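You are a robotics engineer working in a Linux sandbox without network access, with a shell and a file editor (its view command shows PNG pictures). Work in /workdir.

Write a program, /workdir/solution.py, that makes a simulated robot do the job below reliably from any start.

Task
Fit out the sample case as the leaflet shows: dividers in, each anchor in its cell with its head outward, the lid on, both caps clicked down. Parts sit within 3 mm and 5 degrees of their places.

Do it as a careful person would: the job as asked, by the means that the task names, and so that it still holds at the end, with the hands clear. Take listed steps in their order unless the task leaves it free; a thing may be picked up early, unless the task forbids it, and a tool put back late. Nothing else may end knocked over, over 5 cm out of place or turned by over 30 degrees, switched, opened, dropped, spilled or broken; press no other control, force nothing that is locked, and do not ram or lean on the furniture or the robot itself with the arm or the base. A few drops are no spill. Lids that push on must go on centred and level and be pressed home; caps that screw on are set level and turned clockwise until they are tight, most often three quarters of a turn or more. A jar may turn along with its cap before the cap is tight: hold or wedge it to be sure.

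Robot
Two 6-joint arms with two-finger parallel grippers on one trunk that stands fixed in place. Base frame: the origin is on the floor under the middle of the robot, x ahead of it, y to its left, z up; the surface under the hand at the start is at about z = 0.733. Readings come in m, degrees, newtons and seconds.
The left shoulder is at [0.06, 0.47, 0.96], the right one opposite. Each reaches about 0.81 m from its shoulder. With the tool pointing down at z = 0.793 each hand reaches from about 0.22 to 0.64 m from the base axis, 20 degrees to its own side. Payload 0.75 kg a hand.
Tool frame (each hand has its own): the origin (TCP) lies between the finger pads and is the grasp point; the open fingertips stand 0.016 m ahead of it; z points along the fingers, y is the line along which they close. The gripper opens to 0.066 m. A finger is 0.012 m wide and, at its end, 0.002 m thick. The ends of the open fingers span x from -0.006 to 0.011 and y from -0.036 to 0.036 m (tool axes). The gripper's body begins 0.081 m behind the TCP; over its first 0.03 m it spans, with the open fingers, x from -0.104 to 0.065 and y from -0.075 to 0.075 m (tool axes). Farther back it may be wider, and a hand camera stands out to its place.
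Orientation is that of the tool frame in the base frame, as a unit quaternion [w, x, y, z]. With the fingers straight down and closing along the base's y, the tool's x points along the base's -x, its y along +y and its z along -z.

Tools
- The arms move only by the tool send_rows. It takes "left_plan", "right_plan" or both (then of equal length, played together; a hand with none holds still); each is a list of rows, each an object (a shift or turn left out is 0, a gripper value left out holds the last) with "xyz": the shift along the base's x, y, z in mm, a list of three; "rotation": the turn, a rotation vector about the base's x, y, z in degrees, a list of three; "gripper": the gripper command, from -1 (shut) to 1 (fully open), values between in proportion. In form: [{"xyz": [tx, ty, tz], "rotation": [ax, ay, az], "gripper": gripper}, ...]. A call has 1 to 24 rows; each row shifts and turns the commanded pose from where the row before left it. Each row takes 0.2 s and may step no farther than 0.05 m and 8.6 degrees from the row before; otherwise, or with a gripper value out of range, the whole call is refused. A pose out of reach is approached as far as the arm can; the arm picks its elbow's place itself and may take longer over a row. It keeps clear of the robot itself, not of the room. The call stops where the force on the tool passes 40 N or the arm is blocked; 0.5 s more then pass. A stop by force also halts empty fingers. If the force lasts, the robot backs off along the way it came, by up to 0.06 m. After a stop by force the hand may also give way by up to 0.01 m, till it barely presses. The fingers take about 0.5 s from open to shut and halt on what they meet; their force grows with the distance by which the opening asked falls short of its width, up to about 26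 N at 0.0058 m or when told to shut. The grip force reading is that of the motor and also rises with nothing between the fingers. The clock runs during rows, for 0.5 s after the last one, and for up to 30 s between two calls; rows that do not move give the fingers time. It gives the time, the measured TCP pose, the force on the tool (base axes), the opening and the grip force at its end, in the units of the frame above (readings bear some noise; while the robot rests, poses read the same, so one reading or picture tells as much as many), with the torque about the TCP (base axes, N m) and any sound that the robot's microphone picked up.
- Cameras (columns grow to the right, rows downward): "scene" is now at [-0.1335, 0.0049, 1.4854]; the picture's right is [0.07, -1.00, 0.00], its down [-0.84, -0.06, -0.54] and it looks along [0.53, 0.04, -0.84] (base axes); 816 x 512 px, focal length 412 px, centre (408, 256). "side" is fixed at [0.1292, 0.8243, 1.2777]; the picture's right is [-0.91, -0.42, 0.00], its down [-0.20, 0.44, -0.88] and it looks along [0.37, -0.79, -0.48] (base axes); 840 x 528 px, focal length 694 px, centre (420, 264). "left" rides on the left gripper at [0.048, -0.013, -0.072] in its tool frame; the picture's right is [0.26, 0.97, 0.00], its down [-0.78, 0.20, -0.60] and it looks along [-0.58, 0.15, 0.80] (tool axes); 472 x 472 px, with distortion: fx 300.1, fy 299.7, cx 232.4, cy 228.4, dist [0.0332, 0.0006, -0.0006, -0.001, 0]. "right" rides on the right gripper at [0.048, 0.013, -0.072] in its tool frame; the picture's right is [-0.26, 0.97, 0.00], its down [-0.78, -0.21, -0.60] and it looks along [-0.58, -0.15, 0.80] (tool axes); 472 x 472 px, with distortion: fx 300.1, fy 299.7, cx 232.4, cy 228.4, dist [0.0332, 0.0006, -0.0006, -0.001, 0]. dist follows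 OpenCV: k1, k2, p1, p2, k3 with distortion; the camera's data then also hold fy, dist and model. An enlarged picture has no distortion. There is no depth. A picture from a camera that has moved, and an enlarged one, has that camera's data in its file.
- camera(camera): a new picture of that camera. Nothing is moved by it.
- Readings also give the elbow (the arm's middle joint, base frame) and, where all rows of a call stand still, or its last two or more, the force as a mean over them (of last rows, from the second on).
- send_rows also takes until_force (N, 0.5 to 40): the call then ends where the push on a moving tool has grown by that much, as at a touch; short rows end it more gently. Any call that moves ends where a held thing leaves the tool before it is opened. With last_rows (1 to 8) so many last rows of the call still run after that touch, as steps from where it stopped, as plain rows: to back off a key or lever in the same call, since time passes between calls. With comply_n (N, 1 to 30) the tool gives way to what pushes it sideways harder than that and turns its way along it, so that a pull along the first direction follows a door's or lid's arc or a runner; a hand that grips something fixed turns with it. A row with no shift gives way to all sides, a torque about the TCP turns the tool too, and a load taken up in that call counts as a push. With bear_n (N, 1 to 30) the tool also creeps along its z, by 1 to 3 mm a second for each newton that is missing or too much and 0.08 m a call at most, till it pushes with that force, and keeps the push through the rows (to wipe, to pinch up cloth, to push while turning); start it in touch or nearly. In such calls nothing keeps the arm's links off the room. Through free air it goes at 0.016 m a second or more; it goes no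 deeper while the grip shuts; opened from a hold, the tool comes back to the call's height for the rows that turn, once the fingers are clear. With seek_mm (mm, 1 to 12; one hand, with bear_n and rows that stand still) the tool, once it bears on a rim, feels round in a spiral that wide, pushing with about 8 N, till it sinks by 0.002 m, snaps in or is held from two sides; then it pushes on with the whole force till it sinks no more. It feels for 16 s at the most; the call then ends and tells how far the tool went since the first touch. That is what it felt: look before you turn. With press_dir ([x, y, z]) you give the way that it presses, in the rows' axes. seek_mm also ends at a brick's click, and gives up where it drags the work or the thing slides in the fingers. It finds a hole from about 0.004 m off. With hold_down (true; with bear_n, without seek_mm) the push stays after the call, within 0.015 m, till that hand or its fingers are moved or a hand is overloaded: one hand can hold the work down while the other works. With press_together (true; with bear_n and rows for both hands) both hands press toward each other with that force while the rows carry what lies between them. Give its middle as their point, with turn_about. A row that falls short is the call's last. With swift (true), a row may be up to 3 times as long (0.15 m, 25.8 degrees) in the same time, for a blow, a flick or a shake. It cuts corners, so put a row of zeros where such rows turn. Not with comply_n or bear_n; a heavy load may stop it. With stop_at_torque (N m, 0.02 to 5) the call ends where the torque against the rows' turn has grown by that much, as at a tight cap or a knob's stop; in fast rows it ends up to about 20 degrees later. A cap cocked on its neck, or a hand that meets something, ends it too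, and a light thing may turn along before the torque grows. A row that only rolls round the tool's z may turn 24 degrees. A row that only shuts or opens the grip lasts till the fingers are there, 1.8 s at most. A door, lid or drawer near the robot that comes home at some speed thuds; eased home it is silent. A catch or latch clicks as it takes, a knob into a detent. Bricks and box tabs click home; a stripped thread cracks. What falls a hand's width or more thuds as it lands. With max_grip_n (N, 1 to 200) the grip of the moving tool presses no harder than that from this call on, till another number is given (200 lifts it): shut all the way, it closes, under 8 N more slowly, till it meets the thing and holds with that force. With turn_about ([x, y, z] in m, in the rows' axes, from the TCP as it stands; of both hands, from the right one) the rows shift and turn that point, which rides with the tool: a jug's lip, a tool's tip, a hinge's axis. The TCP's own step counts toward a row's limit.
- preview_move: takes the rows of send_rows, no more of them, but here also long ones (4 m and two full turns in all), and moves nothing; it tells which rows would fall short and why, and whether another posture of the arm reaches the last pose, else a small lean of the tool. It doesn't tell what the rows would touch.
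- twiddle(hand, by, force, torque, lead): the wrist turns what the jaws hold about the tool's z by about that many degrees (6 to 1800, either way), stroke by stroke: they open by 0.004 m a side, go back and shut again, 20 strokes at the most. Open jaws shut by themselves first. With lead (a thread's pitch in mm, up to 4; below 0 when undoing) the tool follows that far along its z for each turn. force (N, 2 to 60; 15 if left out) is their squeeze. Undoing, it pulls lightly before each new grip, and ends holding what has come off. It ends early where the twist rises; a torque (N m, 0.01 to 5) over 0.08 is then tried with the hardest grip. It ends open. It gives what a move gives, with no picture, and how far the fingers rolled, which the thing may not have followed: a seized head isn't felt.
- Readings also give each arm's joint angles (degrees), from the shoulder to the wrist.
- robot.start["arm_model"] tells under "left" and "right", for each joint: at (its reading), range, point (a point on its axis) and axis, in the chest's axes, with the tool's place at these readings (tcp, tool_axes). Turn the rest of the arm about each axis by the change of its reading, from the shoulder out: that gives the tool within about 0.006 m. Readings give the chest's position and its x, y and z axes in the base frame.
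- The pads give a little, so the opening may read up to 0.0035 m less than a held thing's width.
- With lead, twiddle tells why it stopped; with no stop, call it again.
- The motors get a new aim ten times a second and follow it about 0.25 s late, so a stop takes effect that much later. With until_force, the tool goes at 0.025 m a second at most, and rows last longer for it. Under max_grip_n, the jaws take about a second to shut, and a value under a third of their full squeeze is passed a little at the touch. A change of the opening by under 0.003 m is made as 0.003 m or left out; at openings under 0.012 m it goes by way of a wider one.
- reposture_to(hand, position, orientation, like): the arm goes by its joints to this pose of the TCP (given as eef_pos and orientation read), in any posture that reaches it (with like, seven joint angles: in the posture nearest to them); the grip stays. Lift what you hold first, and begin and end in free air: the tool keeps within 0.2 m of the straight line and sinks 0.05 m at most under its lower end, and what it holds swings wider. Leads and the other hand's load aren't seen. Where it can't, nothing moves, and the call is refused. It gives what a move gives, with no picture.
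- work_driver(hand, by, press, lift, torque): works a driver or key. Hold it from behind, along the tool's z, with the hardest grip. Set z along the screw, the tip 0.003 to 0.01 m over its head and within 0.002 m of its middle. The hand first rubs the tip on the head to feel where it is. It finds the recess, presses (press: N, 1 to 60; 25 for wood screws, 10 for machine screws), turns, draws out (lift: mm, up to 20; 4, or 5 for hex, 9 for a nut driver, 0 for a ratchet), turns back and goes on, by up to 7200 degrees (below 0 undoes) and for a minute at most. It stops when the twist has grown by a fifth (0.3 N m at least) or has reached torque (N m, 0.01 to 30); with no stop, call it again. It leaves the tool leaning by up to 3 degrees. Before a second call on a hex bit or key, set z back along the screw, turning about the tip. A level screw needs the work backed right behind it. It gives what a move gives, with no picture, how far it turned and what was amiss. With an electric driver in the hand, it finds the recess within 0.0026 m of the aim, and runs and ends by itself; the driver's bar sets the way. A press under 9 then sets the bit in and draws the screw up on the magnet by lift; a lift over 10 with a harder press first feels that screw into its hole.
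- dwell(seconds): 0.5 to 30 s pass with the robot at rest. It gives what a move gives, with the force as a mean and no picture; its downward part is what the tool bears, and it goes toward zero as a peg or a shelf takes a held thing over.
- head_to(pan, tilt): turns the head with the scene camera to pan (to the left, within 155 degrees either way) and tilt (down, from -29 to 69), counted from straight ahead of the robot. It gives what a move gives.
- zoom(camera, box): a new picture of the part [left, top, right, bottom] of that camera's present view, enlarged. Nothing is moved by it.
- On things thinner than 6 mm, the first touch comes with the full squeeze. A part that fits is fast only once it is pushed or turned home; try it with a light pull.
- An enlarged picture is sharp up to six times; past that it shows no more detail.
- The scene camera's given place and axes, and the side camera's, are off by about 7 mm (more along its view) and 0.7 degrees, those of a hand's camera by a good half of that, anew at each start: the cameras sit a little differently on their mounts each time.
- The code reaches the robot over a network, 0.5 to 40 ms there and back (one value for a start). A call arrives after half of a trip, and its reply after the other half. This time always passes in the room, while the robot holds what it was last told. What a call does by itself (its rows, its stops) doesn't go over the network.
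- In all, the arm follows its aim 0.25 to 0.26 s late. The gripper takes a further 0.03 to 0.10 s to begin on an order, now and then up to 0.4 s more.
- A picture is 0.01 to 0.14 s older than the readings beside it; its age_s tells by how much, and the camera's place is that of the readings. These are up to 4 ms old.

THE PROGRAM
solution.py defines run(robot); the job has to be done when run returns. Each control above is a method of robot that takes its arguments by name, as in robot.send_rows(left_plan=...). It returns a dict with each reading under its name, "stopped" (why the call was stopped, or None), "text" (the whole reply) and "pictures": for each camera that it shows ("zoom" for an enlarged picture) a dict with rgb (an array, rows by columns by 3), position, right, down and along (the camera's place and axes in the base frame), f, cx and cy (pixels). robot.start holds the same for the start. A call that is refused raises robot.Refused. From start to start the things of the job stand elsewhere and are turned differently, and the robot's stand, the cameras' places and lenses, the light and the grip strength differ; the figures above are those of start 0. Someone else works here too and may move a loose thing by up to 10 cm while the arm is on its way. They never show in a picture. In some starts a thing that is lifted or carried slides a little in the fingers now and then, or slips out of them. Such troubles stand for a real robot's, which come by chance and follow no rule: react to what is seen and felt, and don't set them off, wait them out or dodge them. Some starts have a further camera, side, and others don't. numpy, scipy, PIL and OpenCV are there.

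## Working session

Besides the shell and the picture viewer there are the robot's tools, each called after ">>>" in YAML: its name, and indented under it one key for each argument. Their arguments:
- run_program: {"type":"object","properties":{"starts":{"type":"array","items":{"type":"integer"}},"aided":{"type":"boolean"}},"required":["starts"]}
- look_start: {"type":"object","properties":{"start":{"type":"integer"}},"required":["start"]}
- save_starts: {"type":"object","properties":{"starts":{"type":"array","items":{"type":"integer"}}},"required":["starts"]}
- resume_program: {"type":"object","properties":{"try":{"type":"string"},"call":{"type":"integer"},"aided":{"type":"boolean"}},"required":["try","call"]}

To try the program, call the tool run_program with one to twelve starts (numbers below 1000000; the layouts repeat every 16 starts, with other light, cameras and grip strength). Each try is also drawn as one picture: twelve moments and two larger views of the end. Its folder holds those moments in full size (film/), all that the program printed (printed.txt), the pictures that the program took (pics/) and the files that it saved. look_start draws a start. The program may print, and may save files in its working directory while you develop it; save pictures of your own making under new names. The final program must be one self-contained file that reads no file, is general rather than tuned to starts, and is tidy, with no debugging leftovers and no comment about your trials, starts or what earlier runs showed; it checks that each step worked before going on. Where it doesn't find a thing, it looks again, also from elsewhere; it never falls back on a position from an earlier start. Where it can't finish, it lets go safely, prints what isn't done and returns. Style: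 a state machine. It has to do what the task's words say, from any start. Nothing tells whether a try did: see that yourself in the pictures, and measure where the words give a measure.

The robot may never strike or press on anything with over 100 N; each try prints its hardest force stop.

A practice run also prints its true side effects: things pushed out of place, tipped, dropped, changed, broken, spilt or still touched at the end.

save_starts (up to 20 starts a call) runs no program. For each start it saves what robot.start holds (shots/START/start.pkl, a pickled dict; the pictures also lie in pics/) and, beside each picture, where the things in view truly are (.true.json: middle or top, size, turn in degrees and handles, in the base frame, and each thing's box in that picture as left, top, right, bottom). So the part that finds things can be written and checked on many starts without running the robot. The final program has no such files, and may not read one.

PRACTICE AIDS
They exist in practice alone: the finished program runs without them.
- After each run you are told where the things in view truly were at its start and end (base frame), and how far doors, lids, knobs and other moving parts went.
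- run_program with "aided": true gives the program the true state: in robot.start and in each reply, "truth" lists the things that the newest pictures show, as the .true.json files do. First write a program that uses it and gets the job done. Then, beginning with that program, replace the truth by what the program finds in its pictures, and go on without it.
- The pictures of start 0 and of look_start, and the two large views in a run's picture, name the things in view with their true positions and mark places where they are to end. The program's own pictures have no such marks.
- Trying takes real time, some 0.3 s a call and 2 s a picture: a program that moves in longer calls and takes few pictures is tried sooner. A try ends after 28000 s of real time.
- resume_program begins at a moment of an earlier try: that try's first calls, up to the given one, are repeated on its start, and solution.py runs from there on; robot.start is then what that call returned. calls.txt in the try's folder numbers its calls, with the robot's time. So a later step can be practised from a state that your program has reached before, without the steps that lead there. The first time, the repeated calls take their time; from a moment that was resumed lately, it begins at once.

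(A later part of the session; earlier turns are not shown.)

```bash
cd /workdir && cat src/80_bench.py
```

```text
# ---------------------------------------------------------------------------------------------- bench

TILES = [box((x, x + 390), (y, y + 440), (0, 40)) for x in (150, 500) for y in (-640, -220, 200)]
HAND_PLAY = spread(2, 2, 2, 0.6, 0.6, 0.6)
GRIP_PLAY = spread(3, 0.4, 3, 1, 4, 0.5)
SEEN = 0.5  # the share of its outline by which a thing counts as seen


class Bench:
    """Knows where the things on the table are, and keeps that up to date by looking."""

    def __init__(self, link, arms):
        self.link, self.arms = link, arms
        self.leaflet, self.case = Leaflet("leaflet", leaflet_shape()), Case("case", case_shape())
        self.rack, self.lid = Rack("rack", rack_shape()), Lid("lid", lid_shape())
        self.dividers = [Divider(self.rack, slot) for slot in range(5)]
        self.anchors = [Anchor(metal, head) for metal in CELL_X for head in CELL_Y]
        self.caps = [Cap(f"{which} cap", cap_shape()) for which in ("first", "second")]
        self.kit = [*self.dividers, *self.anchors, self.lid, *self.caps]
        self.parts = [self.leaflet, self.case, self.rack, *self.kit]
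        self.table, self.levelled, self.label_seen = None, False, False
        self.link.act("head_to", pan=0, tilt=52)
        picture = self.link.picture("scene")
        self.camera = Camera("scene", picture, raised(given_pose(picture), -USUAL_TABLE_HEIGHT))
        self.platform = Body("platform", platform_shape(), inverse(given_pose(picture)), self.camera)
        View(self.camera, picture)

    def found(self):
        return [part for part in self.parts if part.known()]

    def scenery(self):
        return [part for part in self.found() if all(part is not arm.held for arm in self.arms)]

    def group(self, part):
        """A part and what lies in it."""
        return [other for other in self.parts if other is part or other.found and other.parent is part]

    def free_seats(self, part):
        others = [other for other in self.kit if type(other) is type(part) and other is not part]
        return [seat for seat in part.seats if not any(other.sits_in(seat) for other in others)]

    def bodies(self):
        floor = [Body("floor", Beyond(self.table))] * self.levelled
        return self.found() + floor + [self.platform] + [body for arm in self.arms for body in arm.bodies]

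    def close_up(self, points):
        return View(self.camera, self.link.picture("scene", self.camera.box_around(points)))

    def case_views(self, arms):
        """Close-ups of the case by the head's camera and by those of parked arms."""
        views = [self.close_up(self.case.corners(35))]
        self.follow(self.case, views[0])
        for arm in arms:
            arm.update()
            view = arm.view(apply(self.case.world(), box((-135, 135), (-100, 100), (0, 70))))
            if self.locate_hand(arm, view, 600) or self.locate_hand(arm, view, 600, lost=True):
                views.append(view)
        return views

    # Finding things

    def survey(self):
        """Looks over the whole table with the head's camera."""
        overview = Overview([self.close_up(tile) for tile in TILES], self.table)
        self.confirm([part for part in self.scenery() if part.parent is None], overview.views)
        if not self.case.found:
            self.find(self.case, overview)
        if self.case.found and all(arm.calibrated for arm in self.arms):
            self.inspect()
        self.find_missing(overview)

    def confirm(self, parts, views):
        """Forgets the things that should be in sight and are not."""
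        fits = [Fit(views, self.group(part), self.bodies(), {part: part.play * 4}, 4) for part in parts]
        for part, fit in zip(parts, fits):
            if len(fit.misfits()) > 20 and fit.share() < SEEN:
                fit.undo()
                part.found = False

    def inspect(self, closely=False):
        """Looks into the case from three sides: at its label, at what should be there, and for what has gone missing.

        Only when a hand looks in closely are things forgotten that don't show.
        """
        views = self.case_views(self.arms)
        hands = {view.camera.parent: HAND_PLAY for view in views[1:]}
        Fit(views, self.scenery(), self.bodies(), {self.case: self.case.play, **hands}, 3)
        if not any(anchor.seated() for anchor in self.anchors):
            self.read_label(views)
        for part in self.kit:
            if part.in_case():
                fit = self.refit_in_case(part, views)
                part.found = not closely or len(fit.misfits()) < 20 or fit.share() > SEEN
        for part in self.kit:
            if not part.found:
                self.find_in_case(part, views)

    def read_label(self, views):
        """Turns the case's frame, if need be, so that the label is on its -y wall."""
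        votes = 0
        for side, view in itertools.product((-1, 1), views):
            spots = apply(self.case.world(), box(range(-50, 51, 4), [side * CASE_Y], (12, 15, 22, 25)))
            local = apply(inverse(view.camera.world()), spots)
            pixels = view.pixels(local)
            seen = view.contains(pixels, 2) & (np.abs(view.cast(pixels, self.bodies())[0] - local[:, 2]) < 1)
            facing = side * unit((inverse(self.case.world()) @ view.camera.world())[:3, 3] - [0, side * CASE_Y, 0])[1]
            if seen.sum() > 30 and facing > 0.2:
                red = view.tints(view.sample(pixels[None, seen]))[0, :, :2].sum(axis=1) > 0.5
                votes += side * facing * np.clip(red.mean() / 0.25 - 1, -1, 2)
        self.label_seen = self.label_seen or abs(votes) > 0.1
        if votes > 0.1:
            for part in self.parts:
                if part.parent is self.case:
                    part.pose = HALF_TURN @ part.pose
            self.case.pose = self.case.pose @ HALF_TURN

    def find_in_case(self, part, views):
        results = [(0.6, part.pose, part.parent, False)]
        for seat in self.free_seats(part):
            part.pose, part.parent, part.found = seat, self.case, True
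            fit = self.refit_in_case(part, views)
            results.append((fit.share() * (fit.matches() > 25), part.pose, self.case, True))
        _, part.pose, part.parent, part.found = max(results, key=first)

    def refit_in_case(self, part, views):
        """Fits a part in the case. It is taken to rest at its seat's height unless it shows to be stuck higher."""
        last = part.pose
        if not part.seated():
            part.pose = min(part.seats, key=lambda seat: norm(part.miss(seat)))
        fit = self.refit(part, part, views, part.play * 6, [], part.strays)
        resting, part.pose = part.pose, last
        perched = self.refit(part, part, views, spread(3, 3, 4, 3, 3, 2), [], part.perches if fit.share() < 0.6 else [])
        if not part.seated() and perched.share() > max(SEEN, fit.share() + 0.1):
            return perched
        part.pose = resting
        return fit

    def find_missing(self, overview):
        for part in (self.case, self.rack, self.lid, self.leaflet):
            if not part.found:
                self.find(part, overview)
        if not self.levelled:
            self.level(overview)
        racked = [divider for divider in self.dividers if divider.parent is self.rack and self.rack.found]
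        for divider in racked:
            divider.found = True
        self.confirm(racked, overview.views)
        for metal in CELL_X:
            self.find_anchors([a for a in self.anchors if a.metal == metal and not a.found], overview)
        for part in self.caps + self.dividers:
            if not part.found:
                self.find(part, overview)

    def level(self, overview):
        """Corrects the head camera's height and tilt so that the big things lie flat on the table."""
        free = {part: spread(20, 20, rz=2) if part.parent is None else spread(2, 0.3) for part in self.found()}
        for reach in (6, 3):
            Fit(overview.views, [part for part in self.found() if part is not self.leaflet], self.bodies(),
                {**free, self.camera: spread(3, 3, 15, 1, 1, 1)}, reach)
        overview.layers.clear()
        self.table = overview.table = overview.find_table()
        self.levelled = True

    def try_poses(self, part, poses, views):
        """Fits a missing part from some poses. Gives the best share of its outline seen, and that pose.

        Only a little of the outline is excused for being hidden, or any straight edge could pass for the part.
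        """
        targets, free = self.group(part), {part: spread(8, 8, rz=6)}
        if not self.levelled:
            free[self.camera] = spread(0, 0, 15)
        reaches, results = (25, 12, 4) if part.shape.high[1] > 50 else (12, 4), []
        for pose in poses:
            part.place(pose)
            fits = [Fit(views, targets, self.bodies() + targets, free, reach) for reach in reaches]
            pose, sight, eye = part.pose, part.middle() - self.camera.pose[:3, 3], self.camera.pose[2, 3]
            whole = sum(Outline(view, body, targets, 1).count for view in views for body in targets)
            share = min(fits[-1].share(), fits[-1].matches() / (0.7 * whole + 1))
            fits[0].undo()
            parallax = sight[:2] / sight[2] * (eye - self.camera.pose[2, 3])
            results.append((share, shift(*parallax) @ pose))
        return max(results, key=first)

    def find(self, part, overview):
        """Seeks a part by its own colours, and then as anything that covers as much of the table."""
        plan = [apply(inverse(part.world()), member.corners()) * [1, 1, 0] for member in self.group(part)]
        spots = (spot for pattern in (part.pattern, [(ANY_COLOUR, plan)])
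                 for spot, _ in overview.search(pattern, part.height, self.bodies(), 3, part.turns))
        best = part.proof, part.pose, part.parent, False
        for spot in spots:
            share, pose = self.try_poses(part, [spot @ lie for lie in part.lies], overview.views)
            if part is self.rack:
                share, pose = self.try_poses(part, [pose @ shift(y=k * RACK_PITCH) for k in (-1, 0, 1)], overview.views)
            best = max(best, (share, pose, None, True), key=first)
            if share > 0.7:
                break
        _, part.pose, part.parent, part.found = best
        self.label_seen &= part is not self.case or any(anchor.seated() for anchor in self.anchors)

    def find_anchors(self, anchors, overview):
        """Finds anchors of one metal, and tells them apart by their heads."""
        if not anchors:
            return
        spots = overview.search(anchors[0].pattern, Anchor.height, self.bodies(), len(anchors) + 3, Anchor.turns)
        scores, poses = np.zeros((len(spots), len(anchors))), {}
        for row, (spot, _) in enumerate(spots):
            view = overview.views[0]
            if view.camera is self.camera:
                view = self.close_up(apply(spot, patch(60, 20)))
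            for column, anchor in enumerate(anchors):
                likenesses = [self.likeness(anchor, spot @ lie, view) for lie in anchor.lies]
                scores[row, column], poses[row, column] = max(likenesses, key=first)
        for row, column in zip(*linear_sum_assignment(-scores)):
            anchor = anchors[column]
            anchor.pose, anchor.found = poses[row, column], scores[row, column] > anchor.proof - 0.1

    def likeness(self, anchor, pose, view):
        """Fits a missing anchor from a pose. Gives how well its outline and its head suit the view, and its pose."""
        share, anchor.pose = self.try_poses(anchor, [pose], [view])
        mismatch = view.mismatch(anchor, apply(anchor.stance(), Anchor.HEAD), self.bodies())
        return (share > anchor.proof) * (share - mismatch), anchor.pose

    # Looking from a hand

    def locate_hand(self, arm, view, depth=200, lost=False):
        """Fits a hand's pose to what its camera sees at about that depth. Tells whether it fitted."""
        doubt, predicted = arm.calibration.doubt(arm.drive.joints()) + lost * np.diag(3 * HAND_PLAY) ** 2, arm.hand.pose
        deviations = np.repeat([np.sqrt(np.trace(doubt[k:k + 3, k:k + 3]) / 3) for k in (0, 3)], 3)
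        reach = min(25.0, 2.5 * (deviations[0] + depth * deviations[3]))
        guesses = np.random.default_rng(0).multivariate_normal(np.zeros(6), 2 * doubt, 24 if deviations[0] > 4 else 0)
        results = []
        for guess in [np.zeros(6), *guesses]:
            arm.hand.pose = moved(predicted, guess)
            for distance in (reach, 8) if reach > 8 else (reach,):
                fit = Fit([view], self.scenery(), self.bodies(), {arm.hand: deviations}, distance)
            results.append((fit.share(), arm.hand.pose))
            if fit.share() > 0.7:
                break
        share, pose = max(results, key=first)
        arm.hand.pose = pose if share > 0.4 else predicted
        return share > 0.4

    def refit(self, part, frame, views, play, guesses, far_guesses=()):
        """Fits a part by moving a frame, from where that is and from guesses around it. Gives the best fit."""
        start, results = frame.pose, []
        for guess, enough in [(g, 0.93) for g in (spread(), *guesses)] + [(g, 0.7) for g in far_guesses]:
            if results and max(results, key=first)[0] > enough:
                break
            frame.pose = start
            frame.nudge(guess)
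            for reach in (5, 3):
                fit = Fit(views, [part], self.bodies(), {frame: play}, reach)
            results.append((fit.share() - 0.01 * bool(results), frame.pose, fit))
        _, frame.pose, fit = max(results, key=first)
        return fit

    def refit_in_hand(self, arm, views):
        """Fits a held part. It is taken not to have slipped or rolled unless that clearly shows."""
        part = arm.held
        best = self.refit(part, arm.grip, views, GRIP_PLAY, SLIDES)
        doubts = [(arm.grip, PINCH, GRIP_PLAY, part.slips)] * (best.share() < 0.7)
        doubts += [(part, part.pose, part.twist * 3, [part.twist * k for k in (-5, 5, -10, 10)])] * any(part.twist)
        for frame, start, play, guesses in doubts:
            last, frame.pose = frame.pose, start
            fit = self.refit(part, frame, views, play, guesses)
            if fit.share() > best.share() + 0.08:
                best = fit
            else:
                frame.pose = last
        return best

    def follow(self, part, view):
        """Refits a thing that may have shifted a little on the table, in a view of the head's camera."""
        before, results = part.pose, []
        for reach in (3, 12, 25):
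            part.pose = before
            Fit([view], [part], self.bodies(), {part: spread(reach, reach, rz=reach / 3)}, reach)
            fit = Fit([view], [part], self.bodies(), {part: spread(1, 1, rz=0.3)}, 3)
            if len(fit.misfits()) < 20 or fit.share() > 0.72:
                return
            results.append((fit.share(), part.pose))
        share, part.pose = max(results, key=first)
        if share < SEEN:
            part.pose = before
            raise Setback(f"the {part.name} is not where it was")

    def look(self, arm, part=None):
        """Measures the hand, the part that it holds or is about to take, and what lies around them."""
        around = arm.hand.pose[:3, 3] if part is None else part.middle()
        at_case = part is not None and norm(around - self.case.middle()) < 170
        views = [arm.view()] + (self.case_views([other for other in self.arms if other is not arm]) if at_case else
                                [self.close_up(apply(shift(*around[:2], 30), patch(130, 200)))])
        free = {other: other.play for other in self.scenery()}
        free.update({view.camera.parent: HAND_PLAY for view in views if view.camera is not self.camera})
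        if not self.locate_hand(arm, views[0]) and part is None:
            raise Setback(f"the {arm.side} camera does not see what it should")
        if part is not None:
            if part is arm.held:
                fit = self.refit_in_hand(arm, views)
                free[arm.grip], free[part] = spread(1, 0.3, 1, 0.5, 1, 0.3), part.twist
            elif part.parent is self.case:
                fit = self.refit_in_case(part, views)
            else:
                fit = self.refit(part, part, views, part.play * 6, part.strays)
            if fit.share() < 0.4:
                part.found = part.parent is not self.case
                raise Setback(f"the {part.name} is not where it was")
        fit = Fit(views, self.found(), self.bodies(), free, 3)
        for each in self.arms:
            if each.hand in free:
                each.seen_at(fit.covariance(each.hand) if fit.share(camera=each.camera) > 0.4 else None)
        return fit

    def search(self, arm):
        """Looks for missing things with the camera of a hand."""
        view = arm.view()
        self.locate_hand(arm, view)
        overview = Overview([view])
        self.table = overview.table = overview.table | self.table
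        self.find_missing(overview)
```

```bash
cd /workdir && cat src/90_job.py
```

```text
# ------------------------------------------------------------------------------------------------ job

TRIES = 8  # for each step with each part
TOLERANCE = 3.0  # how far a part may end from its place
CENTRED = 2.0  # how far an anchor may lie from the middle of its cell without being rolled back

# Poses for the left hand, mirrored for the right one: x, y, z, the camera's side and the lean in degrees.
CALIBRATION_VIEWS = [(480, 380, 150, 90, 20), (380, 200, 140, 180, 10), (400, 120, 140, -120, 10)]
SEARCH_VIEWS = [(330, 400, 150, 0, 0), (330, 240, 150, 0, 0), (330, 70, 150, 0, 0), (480, 150, 170, 100, 20),
                (520, 380, 190, 180, 15), (450, 330, 190, -90, 10)]


def hand_poses(arm, views):
    return [shift(x, arm.sign * y, z) @ downward(arm.sign * yaw * DEG, lean * DEG) for x, y, z, yaw, lean in views]


class Stuck(Exception):
    """A step has been tried too often."""


class Job:
    """The state machine. Each state is a method that does its step and gives the next state, or None at the end."""

    def __init__(self, robot):
        self.link = Link(robot)
        self.arms = [Arm(self.link, side) for side in ("left", "right")]
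        self.bench = Bench(self.link, self.arms)
        self.planner = Planner(self.bench)
        self.worker = Worker(self.bench, self.planner)
        self.part, self.tries, self.clicked = self.bench.case, collections.Counter(), set()
        self.checked = {}  # the anchors' offsets, as last seen without the lid

    def run(self):
        state = self.get_ready
        while state:
            try:
                state = state()
            except Setback as setback:
                print(f"Setback: {setback}.")
                state = self.recover
            except Stuck as stuck:
                print(f"Giving up: {stuck}.")
                state = self.give_up

    def attempt(self, step, limit=TRIES):
        self.tries[step, self.part] += 1
        if self.tries[step, self.part] > limit:
            raise Stuck(f"could not {step} the {self.part.name}")

    @contextlib.contextmanager
    def listening(self):
        """Notes whether the cap at hand clicks home meanwhile, and stays there."""
        clicks = self.link.clicks
        try:
            yield
        finally:
            if isinstance(self.part, Cap) and self.link.clicks > clicks:
                self.clicked.add(self.part)

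    def held(self):
        return [arm.held for arm in self.arms if arm.held]

    def undone(self):
        return [part for part in self.bench.kit
                if not (part in self.clicked if isinstance(part, Cap) else part.seated())]

    def to_do(self):
        """What can still be done, in order. Once a cap has clicked, the lid stays on; a cap that balks comes last."""
        return sorted((part for part in self.undone() if isinstance(part, Cap) or not self.clicked),
                      key=lambda part: self.tries["click down", part] // 2)

    def offsets(self):
        """How far the anchors lie from their places. What shows through the lid counts only if several have moved."""
        seen = {anchor: anchor.off_centre() for anchor in self.bench.anchors if anchor.seated()}
        shifted = [anchor for anchor in seen if norm(seen[anchor] - self.checked.get(anchor, 0)) > 2]
        return self.checked if self.bench.lid.in_case() and len(shifted) < 2 else seen

    def strays(self, limit):
        """The anchors that lie farther than that from their places. With each try, less is asked of one."""
        def worth_a_try(along, across, tries):
            asked = np.clip(CENTRED + tries / 5, limit, TOLERANCE)
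            return tries < TRIES and max(-along, abs(across)) > 1.5 and np.hypot(along, across) > asked

        return [anchor for anchor, offset in self.offsets().items()
                if worth_a_try(*offset, self.tries["centre", anchor])]

    def get_ready(self):
        for arm in self.arms:
            arm.go(arm.park_pose(), gap=FULL_GAP)
        return self.survey

    def survey(self):
        for arm in self.arms:
            self.worker.park(arm)
        self.bench.survey()
        if not all(arm.calibrated for arm in self.arms):
            return self.calibrate
        unseen = [part for part in (self.bench.case, *self.bench.kit) if not part.known() and not isinstance(part, Cap)]
        if unseen and not (self.bench.case.found and self.tries["find", unseen[0]]):
            self.part = unseen[0]
            return self.search
        return self.place_case

    def calibrate(self):
        """Shows each hand's camera the table from a few poses, which tells how the arm truly moves."""
        self.attempt("show the hands' cameras", 4)
        for arm in (arm for arm in self.arms if not arm.calibrated):
            views = []
            for pose in hand_poses(arm, CALIBRATION_VIEWS[::-1]):
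                self.worker.travel(arm, pose, 30)
                views.append(arm.view())
            arm.find_camera(views)
            for pose in hand_poses(arm, CALIBRATION_VIEWS + SEARCH_VIEWS[3:]):
                self.worker.travel(arm, pose)
                with contextlib.suppress(Setback):
                    self.bench.look(arm)
                arm.calibrated = len(arm.calibration.sightings) >= len(CALIBRATION_VIEWS)
                if arm.calibrated:
                    break
            else:
                raise Setback(f"the {arm.side} camera does not see what it should")
        return self.survey

    def search(self):
        """Looks for a part with the hands' cameras, into the corners that the head's camera can't see.

        After a search in vain, a little less of the part has to show.
        """
        self.attempt("find", 4)
        if self.part.parent is self.bench.case and self.bench.case.found:
            self.worker.inspect()
        for arm in self.planner.free_arms():
            for pose in hand_poses(arm, SEARCH_VIEWS):
                if not self.part.known():
                    self.worker.travel(arm, pose, FULL_GAP)
                    self.bench.search(arm)
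        if self.part.known():
            return self.place_case
        self.part.proof -= 0.07
        return self.survey

    def place_case(self):
        """Slides the case to where both arms reach all of it, after clearing its way."""
        if self.tries["slide", self.bench.case] >= TRIES or all(anchor.seated() for anchor in self.bench.anchors):
            return self.choose
        way, in_the_way = self.planner.case_way()
        if len(way) == 1:
            return self.choose
        in_the_way = list(dict.fromkeys(self.held() + in_the_way))
        self.part = in_the_way[0] if in_the_way else self.bench.case
        if in_the_way:
            self.attempt("set aside")
            self.worker.set_aside(self.planner.aside_plan(self.part, way))
            return self.place_case if len(in_the_way) > 1 else self.survey
        self.attempt("slide")
        self.worker.slide_case(self.planner.case_plan(way))
        return self.survey

    def choose(self):
        """Picks the next step of the leaflet, or what has to be put away for it."""
        if not self.to_do():
            return self.finish
        self.part, lid = self.to_do()[0], self.bench.lid
        if lid.in_case() and not self.clicked and self.strays(TOLERANCE) and self.tries["put away", lid] < 2:
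            self.part = self.strays(TOLERANCE)[0]
        covers = [part for part in (*self.bench.caps, lid) if part.in_case() and not isinstance(self.part, Cap)]
        spare = [part for part in self.held() + covers if part.known() and part is not self.part]
        if spare:
            self.part = spare[0]
            return self.put_away
        if not self.part.known():
            return self.search
        if isinstance(self.part, (Anchor, Lid)) and not self.held() and not lid.in_case():
            for part in filter(self.planner.beyond_reach, self.to_do()):
                if self.tries["rake in", part] < 4 and self.planner.rake_plan(part):
                    self.part = part
                    return self.rake_in
        if isinstance(self.part, Anchor) and not self.bench.label_seen:
            raise Setback("the case's label is not in sight")
        if self.part is lid and not lid.in_case() and not self.held():
            return self.check_anchors
        return self.click if self.part.seated() else self.fit_part

    def put_away(self):
        self.attempt("put away", 4)
        self.worker.set_aside(self.planner.aside_plan(self.part, [self.bench.case.pose]))
        return self.choose

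    def rake_in(self):
        """Sweeps a part that no hand reaches nearer with a long divider, which is then the next thing to seat."""
        self.attempt("rake in")
        self.worker.rake(*self.planner.rake_plan(self.part))
        self.part.found = False
        return self.survey

    def fit_part(self):
        """Puts a part into its seat, or else to a spot from which that can be done."""
        plan = self.planner.seat_plan(self.part)
        if plan and (plan.arm.plan or plan).final:
            self.attempt("seat")
            with self.listening():
                self.worker.seat(plan)
        else:
            self.attempt("set aside")
            self.worker.set_aside(self.planner.aside_plan(self.part, [self.bench.case.pose]))
        if self.part is self.bench.lid and self.part.seated():
            self.worker.inspect()
        return self.choose

    def check_anchors(self):
        """Looks at everything that the lid will cover."""
        self.worker.inspect()
        if self.undone()[0] is not self.bench.lid:
            return self.survey
        self.checked = self.offsets()
        return self.centre_anchors if self.strays(CENTRED) else self.fit_part

    def centre_anchors(self):
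        """Mends the greater part of each stray's offset; where rolling has not helped, pushing gets its turn."""
        for anchor in self.strays(CENTRED):
            self.part, (along, across) = anchor, anchor.off_centre()
            self.attempt("centre")
            if -along > (abs(across) if self.tries["centre", anchor] % 2 else 1.2):
                self.worker.push_outward(self.planner.touch_plan(anchor, anchor.touches(anchor.washer - 6, 8)))
            else:
                self.worker.roll_to_centre(self.planner.touch_plan(anchor, anchor.touches(anchor.waist, 3.5)))
        return self.choose

    def click(self):
        self.attempt("click down", 4)
        with self.listening():
            self.worker.click_down(self.planner.touch_plan(self.part, self.part.touches()))
        if self.part not in self.clicked:
            self.worker.inspect()
        return self.choose

    def finish(self):
        self.worker.inspect()
        for arm in self.arms:
            self.worker.park(arm)
        return self.report

    def recover(self):
        self.attempt("get past the setbacks with", 2 * TRIES)
        for arm in self.arms:
            self.worker.withdraw(arm)
        return self.survey

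    def give_up(self):
        for arm in self.arms:
            with contextlib.suppress(Setback):
                self.worker.withdraw(arm)
                if arm.held:
                    self.worker.put_down(arm)
                self.worker.park(arm)
        return self.report

    def report(self):
        faults = [part.name for part in self.undone()]
        faults += [f"{anchor.name} (off its place)" for anchor, offset in self.offsets().items()
                   if norm(offset) > TOLERANCE]
        print(f"Not done: {', '.join(faults)}." if faults else "The case is fitted out and closed.")


def run(robot):
    Job(robot).run()
```

```bash
cd /workdir && cat src/70_parts.py && cat src/10_head.py
```

```text
# ---------------------------------------------------------------------------------------------- parts

HALF_TURN = turn(z=np.pi)
QUARTER_TURNS = [turn(z=k * np.pi / 2) for k in range(4)]
SLIDES = [spread(x=-5), spread(x=5)]
CELL_LEANS = (0, -9, 9, -17, 17, -24, 24, -32)  # degrees by which a hand may lean along a cell
ANY_COLOUR = range(WOOD, PAPER)

Grasp = collections.namedtuple("Grasp", "pose width gap cost")
Grasp.__doc__ = "The hand's pose in a part's frame, the part's width there, the opening to come with, and a handicap."


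def pinch(point, yaw, lean=0, depth=3.0):
    """The hand's pose with its fingertips a little past a point, leaning about the line along which it closes.

    The angles are in degrees.
    """
    return shift(*point) @ downward(yaw * DEG, lean * DEG) @ shift(z=depth) @ inverse(PINCH)


def perches_on(heights, half_length):
    """The steps that lift each end of a part by one of the heights."""
    return [spread(z=(a + b) / 2, ry=(a - b) / (2 * half_length) / DEG) for a in heights for b in heights]


def slips_by(depths, swing):
    """The steps by which a part may slide along, sink by one of the depths and turn by up to swing degrees."""
    ways = itertools.product((0, -11, 11), depths, range(-swing, swing + 1, 8))
    return [spread(x=x, z=-depth, ry=angle) for x, depth, angle in sorted(ways, key=norm)[1:]]


class Part(Body):
    """A thing on the table. Its pose counts only while it is found, and so is the thing that it lies in.

    pattern, height and turns tell how to search an overview for it, lies how it may rest on a spot found so,
    and proof what share of its outline has to show there.
    seats are the poses in the case in which it is where it belongs; entry is the height over a seat at which it
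    begins to go in, drop the height from which it may fall into it, and slack how far the fingers open for that.
    play is how far a look may correct its pose, and twist how far it may correct its roll between the fingers.
    strays are the ways in which it may have shifted unseen, perches those in which it may have stuck over its seat,
    and slips those in which it may have moved in a hand.
    """

    pattern, height, turns, lies, proof = None, 0, 36, [np.eye(4)], 0.5
    seats, symmetries, entry, drop, slack = [], [np.eye(4)], 0, 0, 14
    play, twist, strays, perches, slips = spread(0.5, 0.5, rz=0.5), spread(), SLIDES, [], []

    def __init__(self, name, shape):
        super().__init__(name, shape)
        self.found = False
        self.bounds = Shape([(UNKNOWN, box(*zip(shape.low, shape.high)))]).wireframe(15)

    def known(self):
        return all(frame.found for frame in self.lineage() if isinstance(frame, Part))

    def middle(self):
        return apply(self.world(), (self.shape.low + self.shape.high) / 2)

    def corners(self, margin=0.0):
        return apply(self.world(), box(*zip(self.shape.low - margin, self.shape.high + margin)))

    def ends(self):
        """The points of the part that must be right when it goes into its seat."""
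        return np.array([[self.shape.low[0], 0, 0], [self.shape.high[0], 0, 0]])

    def miss(self, seat):
        """How far the ends of a part that lies in the case are from their places in a seat."""
        return min((apply(self.pose, self.ends()) - apply(seat @ symmetry, self.ends())
                    for symmetry in self.symmetries), key=norm)

    def in_case(self):
        return isinstance(self.parent, Case) and self.found

    def sits_in(self, seat):
        return self.in_case() and np.abs(self.miss(seat)).max() < 2.6

    def seated(self):
        return any(self.sits_in(seat) for seat in self.seats)

    def stance(self):
        """The frame in which its grasps are given."""
        return self.world()

    def grasps(self, final):
        """The ways to take it: for putting it into its seat if final, else for setting it down elsewhere."""
        return []

    def suits(self, hand, leeway=0):
        """Whether a hand that grips it in that pose can put it into its seat, with some degrees of leeway."""
        return True

    def hand_at(self, grasp):
        return self.stance() @ grasp.pose

    def hand_for(self, target, hand, final):
        """Where a hand that holds the part has to go so that the part comes to a target."""
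        return target @ inverse(self.world()) @ hand


class Leaflet(Part):
    pattern = [(ANY_COLOUR, [patch(222, 40)])]
    lies = [turn(z=k * np.pi / 2) @ shift(x=-40) for k in (-1, 1)]


class Case(Part):
    pattern, height, lies = [((FELT,), [patch(CASE_X - 14, CASE_Y - 14)])], 21, QUARTER_TURNS

    def grasps(self, final):
        spots = [((x, k * (CASE_Y - WALL / 2)), 0) for x in (-80, -50, -20, 20, 50, 80) for k in (-1, 1)]
        spots += [((k * (CASE_X - WALL / 2), y), 90) for y in (-66, -38, 38, 66) for k in (-1, 1)]
        return [Grasp(pinch((*point, RIM - depth), yaw + flip, lean), WALL, gap, abs(lean) / 100 + cost)
                for point, yaw in spots for flip in (0, 180) for lean in (0, -12, 12, -25, 25, -38)
                for depth, gap, cost in ((15, 26, 0), (5, 18, 1.5))]

    @staticmethod
    def viewpoints():
        """The poses of an open hand in which its camera looks into all the cells."""
        return [Grasp(side @ shift(55 - 5.5 * lean, 0, 290) @ downward(0, lean * DEG), 0, FULL_GAP, abs(lean) / 100)
                for side in (np.eye(4), HALF_TURN) for lean in (0, 10, -10, -20)]

    @staticmethod
    def distances(points):
        """How far points of the case's frame lie outside its outline, seen from above."""
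        sizes = np.abs(points[..., :2])
        return np.minimum(*[np.linalg.norm(np.maximum(sizes - half, 0), axis=-1)
                            for half in ([CASE_X, CASE_Y], [LID_X, 12])])


class Rack(Part):
    pattern = [((RED,), [patch(CROSS_HALF, 9, y=-52)]), ((WHITE,), [patch(LONG_HALF, 48, y=13)])]
    height, lies = 22, QUARTER_TURNS


class Divider(Part):
    symmetries, entry = [np.eye(4), HALF_TURN], RIM - FLOOR
    height, proof, slips = DIVIDER_HEIGHT / 2, 0.7, slips_by((0, 8, 16), 40)

    def __init__(self, rack, slot):
        self.cross = slot == 0
        if self.cross:
            super().__init__("cross divider", divider_shape(RED, CROSS_HALF, GROOVES, True))
            self.seats = [shift(z=FLOOR) @ turn(z=np.pi / 2)]
        else:
            super().__init__(f"long divider {slot}", divider_shape(WHITE, LONG_HALF, (0.0,), False))
            self.seats = [shift(y=y, z=FLOOR) for y in GROOVES]
        self.pose, self.parent, self.found = shift(y=RACK_PITCH * (slot - 2), z=RACK_FLOOR), rack, True
        self.pattern = [(self.shape.colours[:1], [patch(self.shape.high[0], 6)])]
        self.perches = perches_on((0, 8, 16, 24, 30), self.shape.high[0])

    @property
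    def play(self):
        return Part.play if self.parent is None else spread(0.5, 0.1, rx=0.3, rz=0.05)

    def grasps(self, final):
        return [Grasp(pinch((x, 0, DIVIDER_HEIGHT - depth), yaw, lean), 3, 17, cost + abs(lean) / 60 + abs(x) / 100)
                for x in ((0, -36, 36) if self.cross else (-20, 20, -40, 40))
                for yaw in (0, 180) for lean in (0, -10, 10, -20, 20, -30)
                for depth, cost in ((11, 0), (7, 0.6), (4, 1.4))]


class Anchor(Part):
    height, turns, proof = 10, 24, 0.6
    entry, slack, slips = RIM - FLOOR, 3.2, slips_by([0], 24)
    drop = 11.0  # any deeper in a cell, upright fingers have no room to open
    perches = [spread(y=y, z=z, ry=k * z) for y in (-4, 4) for z, k in ((0, 0), (10, -1), (10, 1))]

    # The rolls, in degrees, in which it is sought. It is set aside with the first and seated with the last:
    # a hook that lies flat would roll away at the least jolt, so it gets its heavy side turned down.
    ROLLS = {"eye": (0, -60, 60, 0), "hook": (-55, 0, -180, -125, -90)}

    FLAT = 30  # the roll from one flat of the washer's rim, on which it can rest, to the next
    HEAD = box(range(24, 49), range(-13, 14), [0])  # the points at which the kinds differ

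    def __init__(self, metal, head):
        super().__init__(f"{METAL_NAME[metal]} {head} anchor", anchor_shape(metal, head))
        self.metal, self.pattern = metal, [((metal,), [patch(46, 4.5)])]
        self.round, self.lopsided, rolls = head not in self.ROLLS, head == "hook", self.ROLLS.get(head, [0])
        self.play, self.twist = spread(0.5, 0.5, rx=0 if self.round else 1, rz=0.5), spread(rx=4 * self.lopsided)
        self.strays = SLIDES + [spread(y=y, rx=0 if self.round else -5 * y) for y in (-5, 5)]
        self.washer = WASHER_AT[head]
        self.waist = min(0, self.washer - 21)  # where it is best taken
        self.lies = [side @ lying_anchor(head, roll)
                     for roll in dict.fromkeys(rolls) for side in (np.eye(4), HALF_TURN)]
        outward = turn(z=np.pi * (CELL_X[metal] < 0))
        self.seats = [shift(CELL_X[metal], CELL_Y[head], FLOOR) @ outward @ lying_anchor(head, rolls[-1])]

    def sits_in(self, seat):
        return self.in_case() and np.all(np.abs(self.miss(seat)) < [9, 13, 5])

    def off_centre(self):
        """How far it lies from the middle of its cell: toward its head, and across the case."""
        return self.miss(self.seats[0]).mean(axis=0)[:2] * [np.sign(CELL_X[self.metal]), 1]

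    def stance(self):
        return self.world() @ turn(x=-roll_of(self.world()))

    def to_roll(self, target):
        """By how many degrees it is to be rolled on its way to a target, so that it lands there without rolling."""
        angle = 0 if self.round else wrap(roll_of(target) - roll_of(self.world())) / DEG
        return angle if self.lopsided else self.FLAT * round(angle / self.FLAT)

    def tilt_at(self, target, hand):
        """How far a hand that grips it in that pose will be tilted about its axis when it is at a target."""
        grasp = inverse(self.world()) @ hand
        return wrap(roll_of(target) - np.arctan2(-grasp[1, 2], -grasp[2, 2]))

    def suits(self, hand, leeway=0):
        return not self.lopsided or abs(self.tilt_at(self.seats[0], hand)) < (9 + leeway) * DEG

    def grasps(self, final):
        """The hand may be tilted about the anchor's axis: to get at it, or to roll it on the way.

        A hook is best taken so that the fingers don't hide its bow from the hand's camera.
        """
        to_roll = self.to_roll((self.seats if final else self.lies)[0])
        if not final:
            tilts = (-45, *range(-40, 41, 10), 45) if self.round else range(-45, 46, 5)
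            ways = (0, -20, self.washer - 16 - self.waist), range(-54, 37, 6), tilts
        elif self.round:
            ways = [0], CELL_LEANS, (0, -self.FLAT, self.FLAT)
        else:
            ways = [0], CELL_LEANS, [np.clip(-to_roll, -37, 37)] if abs(to_roll) < 41 else []
        return [Grasp(turn(x=tilt * DEG) @ pinch((self.waist + x, 0, 0), yaw, lean, 3.5 - abs(tilt) / 30),
                      2 * SLEEVE_RADIUS, 30 - abs(tilt) / 4,
                      abs(lean) / 100 + max(abs(tilt), abs(tilt + to_roll)) / 30 + abs(x) / 60
                      + self.lopsided * yaw / 500)
                for yaw, x, lean, tilt in itertools.product((0, 180), *ways)]

    @staticmethod
    def touches(x, gap):
        """The ways to set the fingertips, that far apart, astride its sleeve."""
        height = np.sqrt(SLEEVE_RADIUS ** 2 - gap ** 2 / 4)
        return [Grasp(pinch((x, 0, height + 5 * np.sin(abs(lean) * DEG)), yaw, lean, 0), 0, gap, abs(lean) / 40)
                for yaw in (0, 180) for lean in CELL_LEANS]

    def hand_for(self, target, hand, final):
        """The anchor is rolled on from its target as far as it takes to spare the hand a needless or a great tilt.

        A round one has to come down on a flat. A hook will roll back by itself, so it is shifted as well.
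        """
        tilt, limit = self.tilt_at(target, hand), 0 if final or self.round else 30 * DEG
        roll = np.clip(tilt, -limit, limit) - tilt
        if self.round and not final:
            roll = self.FLAT * DEG * round(roll / DEG / self.FLAT)
        way = np.cross(target[:3, 0], UP) * np.clip(roll * self.lies[0][2, 3], -2, 2) * self.lopsided
        return shift(*way) @ target @ turn(x=roll) @ inverse(self.world()) @ hand


class Lid(Part):
    pattern = [((RED,), [patch(LID_X, 2, y=k * (LID_Y - 4)) for k in (-1, 1)]
                + [patch(2, LID_Y, x=k * (LID_X - 4)) for k in (-1, 1)])]
    height, turns = 3, 90
    pane = Shape([(UNKNOWN, box((0.5 - LID_X, LID_X - 0.5), (0.5 - LID_Y, LID_Y - 0.5), (0.5, LID_PANE - 0.1)))])
    seats, symmetries, entry, drop, slack = [shift(z=RIM)], [np.eye(4), HALF_TURN], PIN_TOP - RIM, 3, 18
    perches, slips = perches_on((0, PIN_TOP - RIM), PIN_X), slips_by((0, 7), 16)

    def grasps(self, final):
        ways = [(90, 2 * HANDLE_X, 32, 0), (0, 2 * HANDLE_Y, FULL_GAP, 1)]
        return [Grasp(pinch((0, 0, HANDLE_TOP - 9), yaw + flip, lean), width, gap, cost + abs(lean) / 60)
                for yaw, width, gap, cost in ways for flip in (0, 180) for lean in range(-48, 37, 6)]


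class Cap(Part):
    pattern, height, turns = [((BLACK,), [lathe([(0, 8)], 2)])], 10, 1
    seats = [shift(x=k * PIN_X, z=RIM + LID_PANE) for k in (-1, 1)]
    symmetries, entry = [turn(z=yaw * DEG) for yaw in range(0, 360, 30)], PIN_TOP - RIM - LID_PANE
    drop, play, perches = 5, spread(0.5, 0.5), [spread(z=z) for z in (0, 5, 10)]

    def ends(self):
        return np.array([[0, 0, 0], [0, 0, 10]])

    def sits_in(self, seat):
        return self.in_case() and np.all(np.abs(self.miss(seat)) < [3.5, 3.5, 9])

    def grasps(self, final):
        return [Grasp(pinch((0, 0, 10), yaw, lean), 2 * CAP_RADIUS, 36, abs(lean) / 50)
                for yaw in range(0, 360, 15) for lean in ((0, -12, 12, -24) if final else range(-55, 41, 5))]

    def touches(self):
        """The ways to put the fingertips on top of it."""
        return [Grasp(pinch((0, 0, CAP_HEIGHT), yaw, lean, depth=0), 0, 0, abs(lean) / 15)
                for yaw in range(0, 360, 15) for lean in (0, -10, 10, -20, 20)]


"""Fits out the anchor sample case: dividers, anchors, lid and caps.

Every part has a small solid model. Its outline is fitted to the camera pictures, which gives the poses of
the parts and of the hands in one table-level frame. The soft arms are steered by those poses.
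Lengths are in mm; angles are in radians unless a name or docstring says degrees.
"""
import collections
import contextlib
import copy
import itertools

import cv2
import numpy as np
from scipy.linalg import block_diag
from scipy.optimize import linear_sum_assignment
from scipy.spatial import ConvexHull
from scipy.spatial.transform import Rotation

# ---------------------------------------------------------------------------------------------- poses

DEG = np.pi / 180
UP = np.array([0.0, 0.0, 1.0])


def pose_of(position=(0, 0, 0), axes=None):
    pose = np.eye(4)
    pose[:3, 3] = position
    if axes is not None:
        pose[:3, :3] = axes
    return pose


def shift(x=0.0, y=0.0, z=0.0):
    return pose_of((x, y, z))


def rotation(vector):
    return cv2.Rodrigues(np.array(vector, float))[0]


def turn(x=0.0, y=0.0, z=0.0):
    return pose_of(axes=rotation((x, y, z)))


def rotvec(axes):
    return Rotation.from_matrix(axes[:3, :3]).as_rotvec()


def inverse(pose):
    return pose_of(-pose[:3, :3].T @ pose[:3, 3], pose[:3, :3].T)


def apply(pose, points):
    return np.asarray(points, float) @ pose[:3, :3].T + pose[:3, 3]


def difference(goal, pose):
    """The shift and the turn, both in the outer axes, that take pose to goal."""
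    return np.r_[goal[:3, 3] - pose[:3, 3], rotvec(goal[:3, :3] @ pose[:3, :3].T)]


def moved(pose, step):
    """The counterpart of difference: moved(pose, difference(goal, pose)) is goal."""
    return pose_of(pose[:3, 3] + step[:3], rotation(step[3:]) @ pose[:3, :3])


def raised(pose, height):
    return shift(z=height) @ pose


def bearing(vector):
    return np.arctan2(vector[1], vector[0])


def yaw_of(pose):
    return bearing(pose[:2, 0])


def roll_of(pose):
    return np.arctan2(pose[2, 1], pose[2, 2])


def flat(pose):
    """The pose, let down level onto the table."""
    return shift(*pose[:2, 3]) @ turn(z=yaw_of(pose))


def wrap(angle):
    return (angle + np.pi) % (2 * np.pi) - np.pi


def norm(vector):
    return float(np.linalg.norm(vector))


def unit(vector):
    return np.asarray(vector, float) / max(norm(vector), 1e-12)


def first(entry):
    return entry[0]


def spread(x=0.0, y=0.0, z=0.0, rx=0.0, ry=0.0, rz=0.0):
    """Standard deviations or tolerances of a pose, given in mm and degrees."""
    return np.array([x, y, z, rx * DEG, ry * DEG, rz * DEG])


class Frame:
    """A pose that is counted from a parent frame, or from the table if it has none."""

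    def __init__(self, pose=None, parent=None):
        self.pose = np.eye(4) if pose is None else pose
        self.parent = parent

    def world(self):
        return self.pose if self.parent is None else self.parent.world() @ self.pose

    def place(self, world, parent=None):
        self.parent = parent
        self.pose = world if parent is None else inverse(parent.world()) @ world

    @contextlib.contextmanager
    def imagined_at(self, world):
        pose, parent = self.pose, self.parent
        self.place(world)
        yield
        self.pose, self.parent = pose, parent

    def level_axes(self):
        """Takes a small shift and turn in the frame's own axes to a step, as nudge takes it."""
        world = self.world()
        axes = (turn(z=-yaw_of(world)) @ world)[:3, :3]
        return block_diag(axes, np.linalg.inv(np.column_stack([[1, 0, 0], axes[1], axes[2]])))

    def nudge(self, step):
        """Shifts the frame ahead, to its left and straight up, and changes its roll, pitch and yaw."""
        world = self.world()
        level = turn(z=yaw_of(world))[:3, :3]
        self.place(moved(world, np.r_[level @ step[:3], level @ [0, *step[4:]]]) @ turn(x=step[3]), self.parent)

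    def lineage(self):
        return [self] + ([] if self.parent is None else self.parent.lineage())
```

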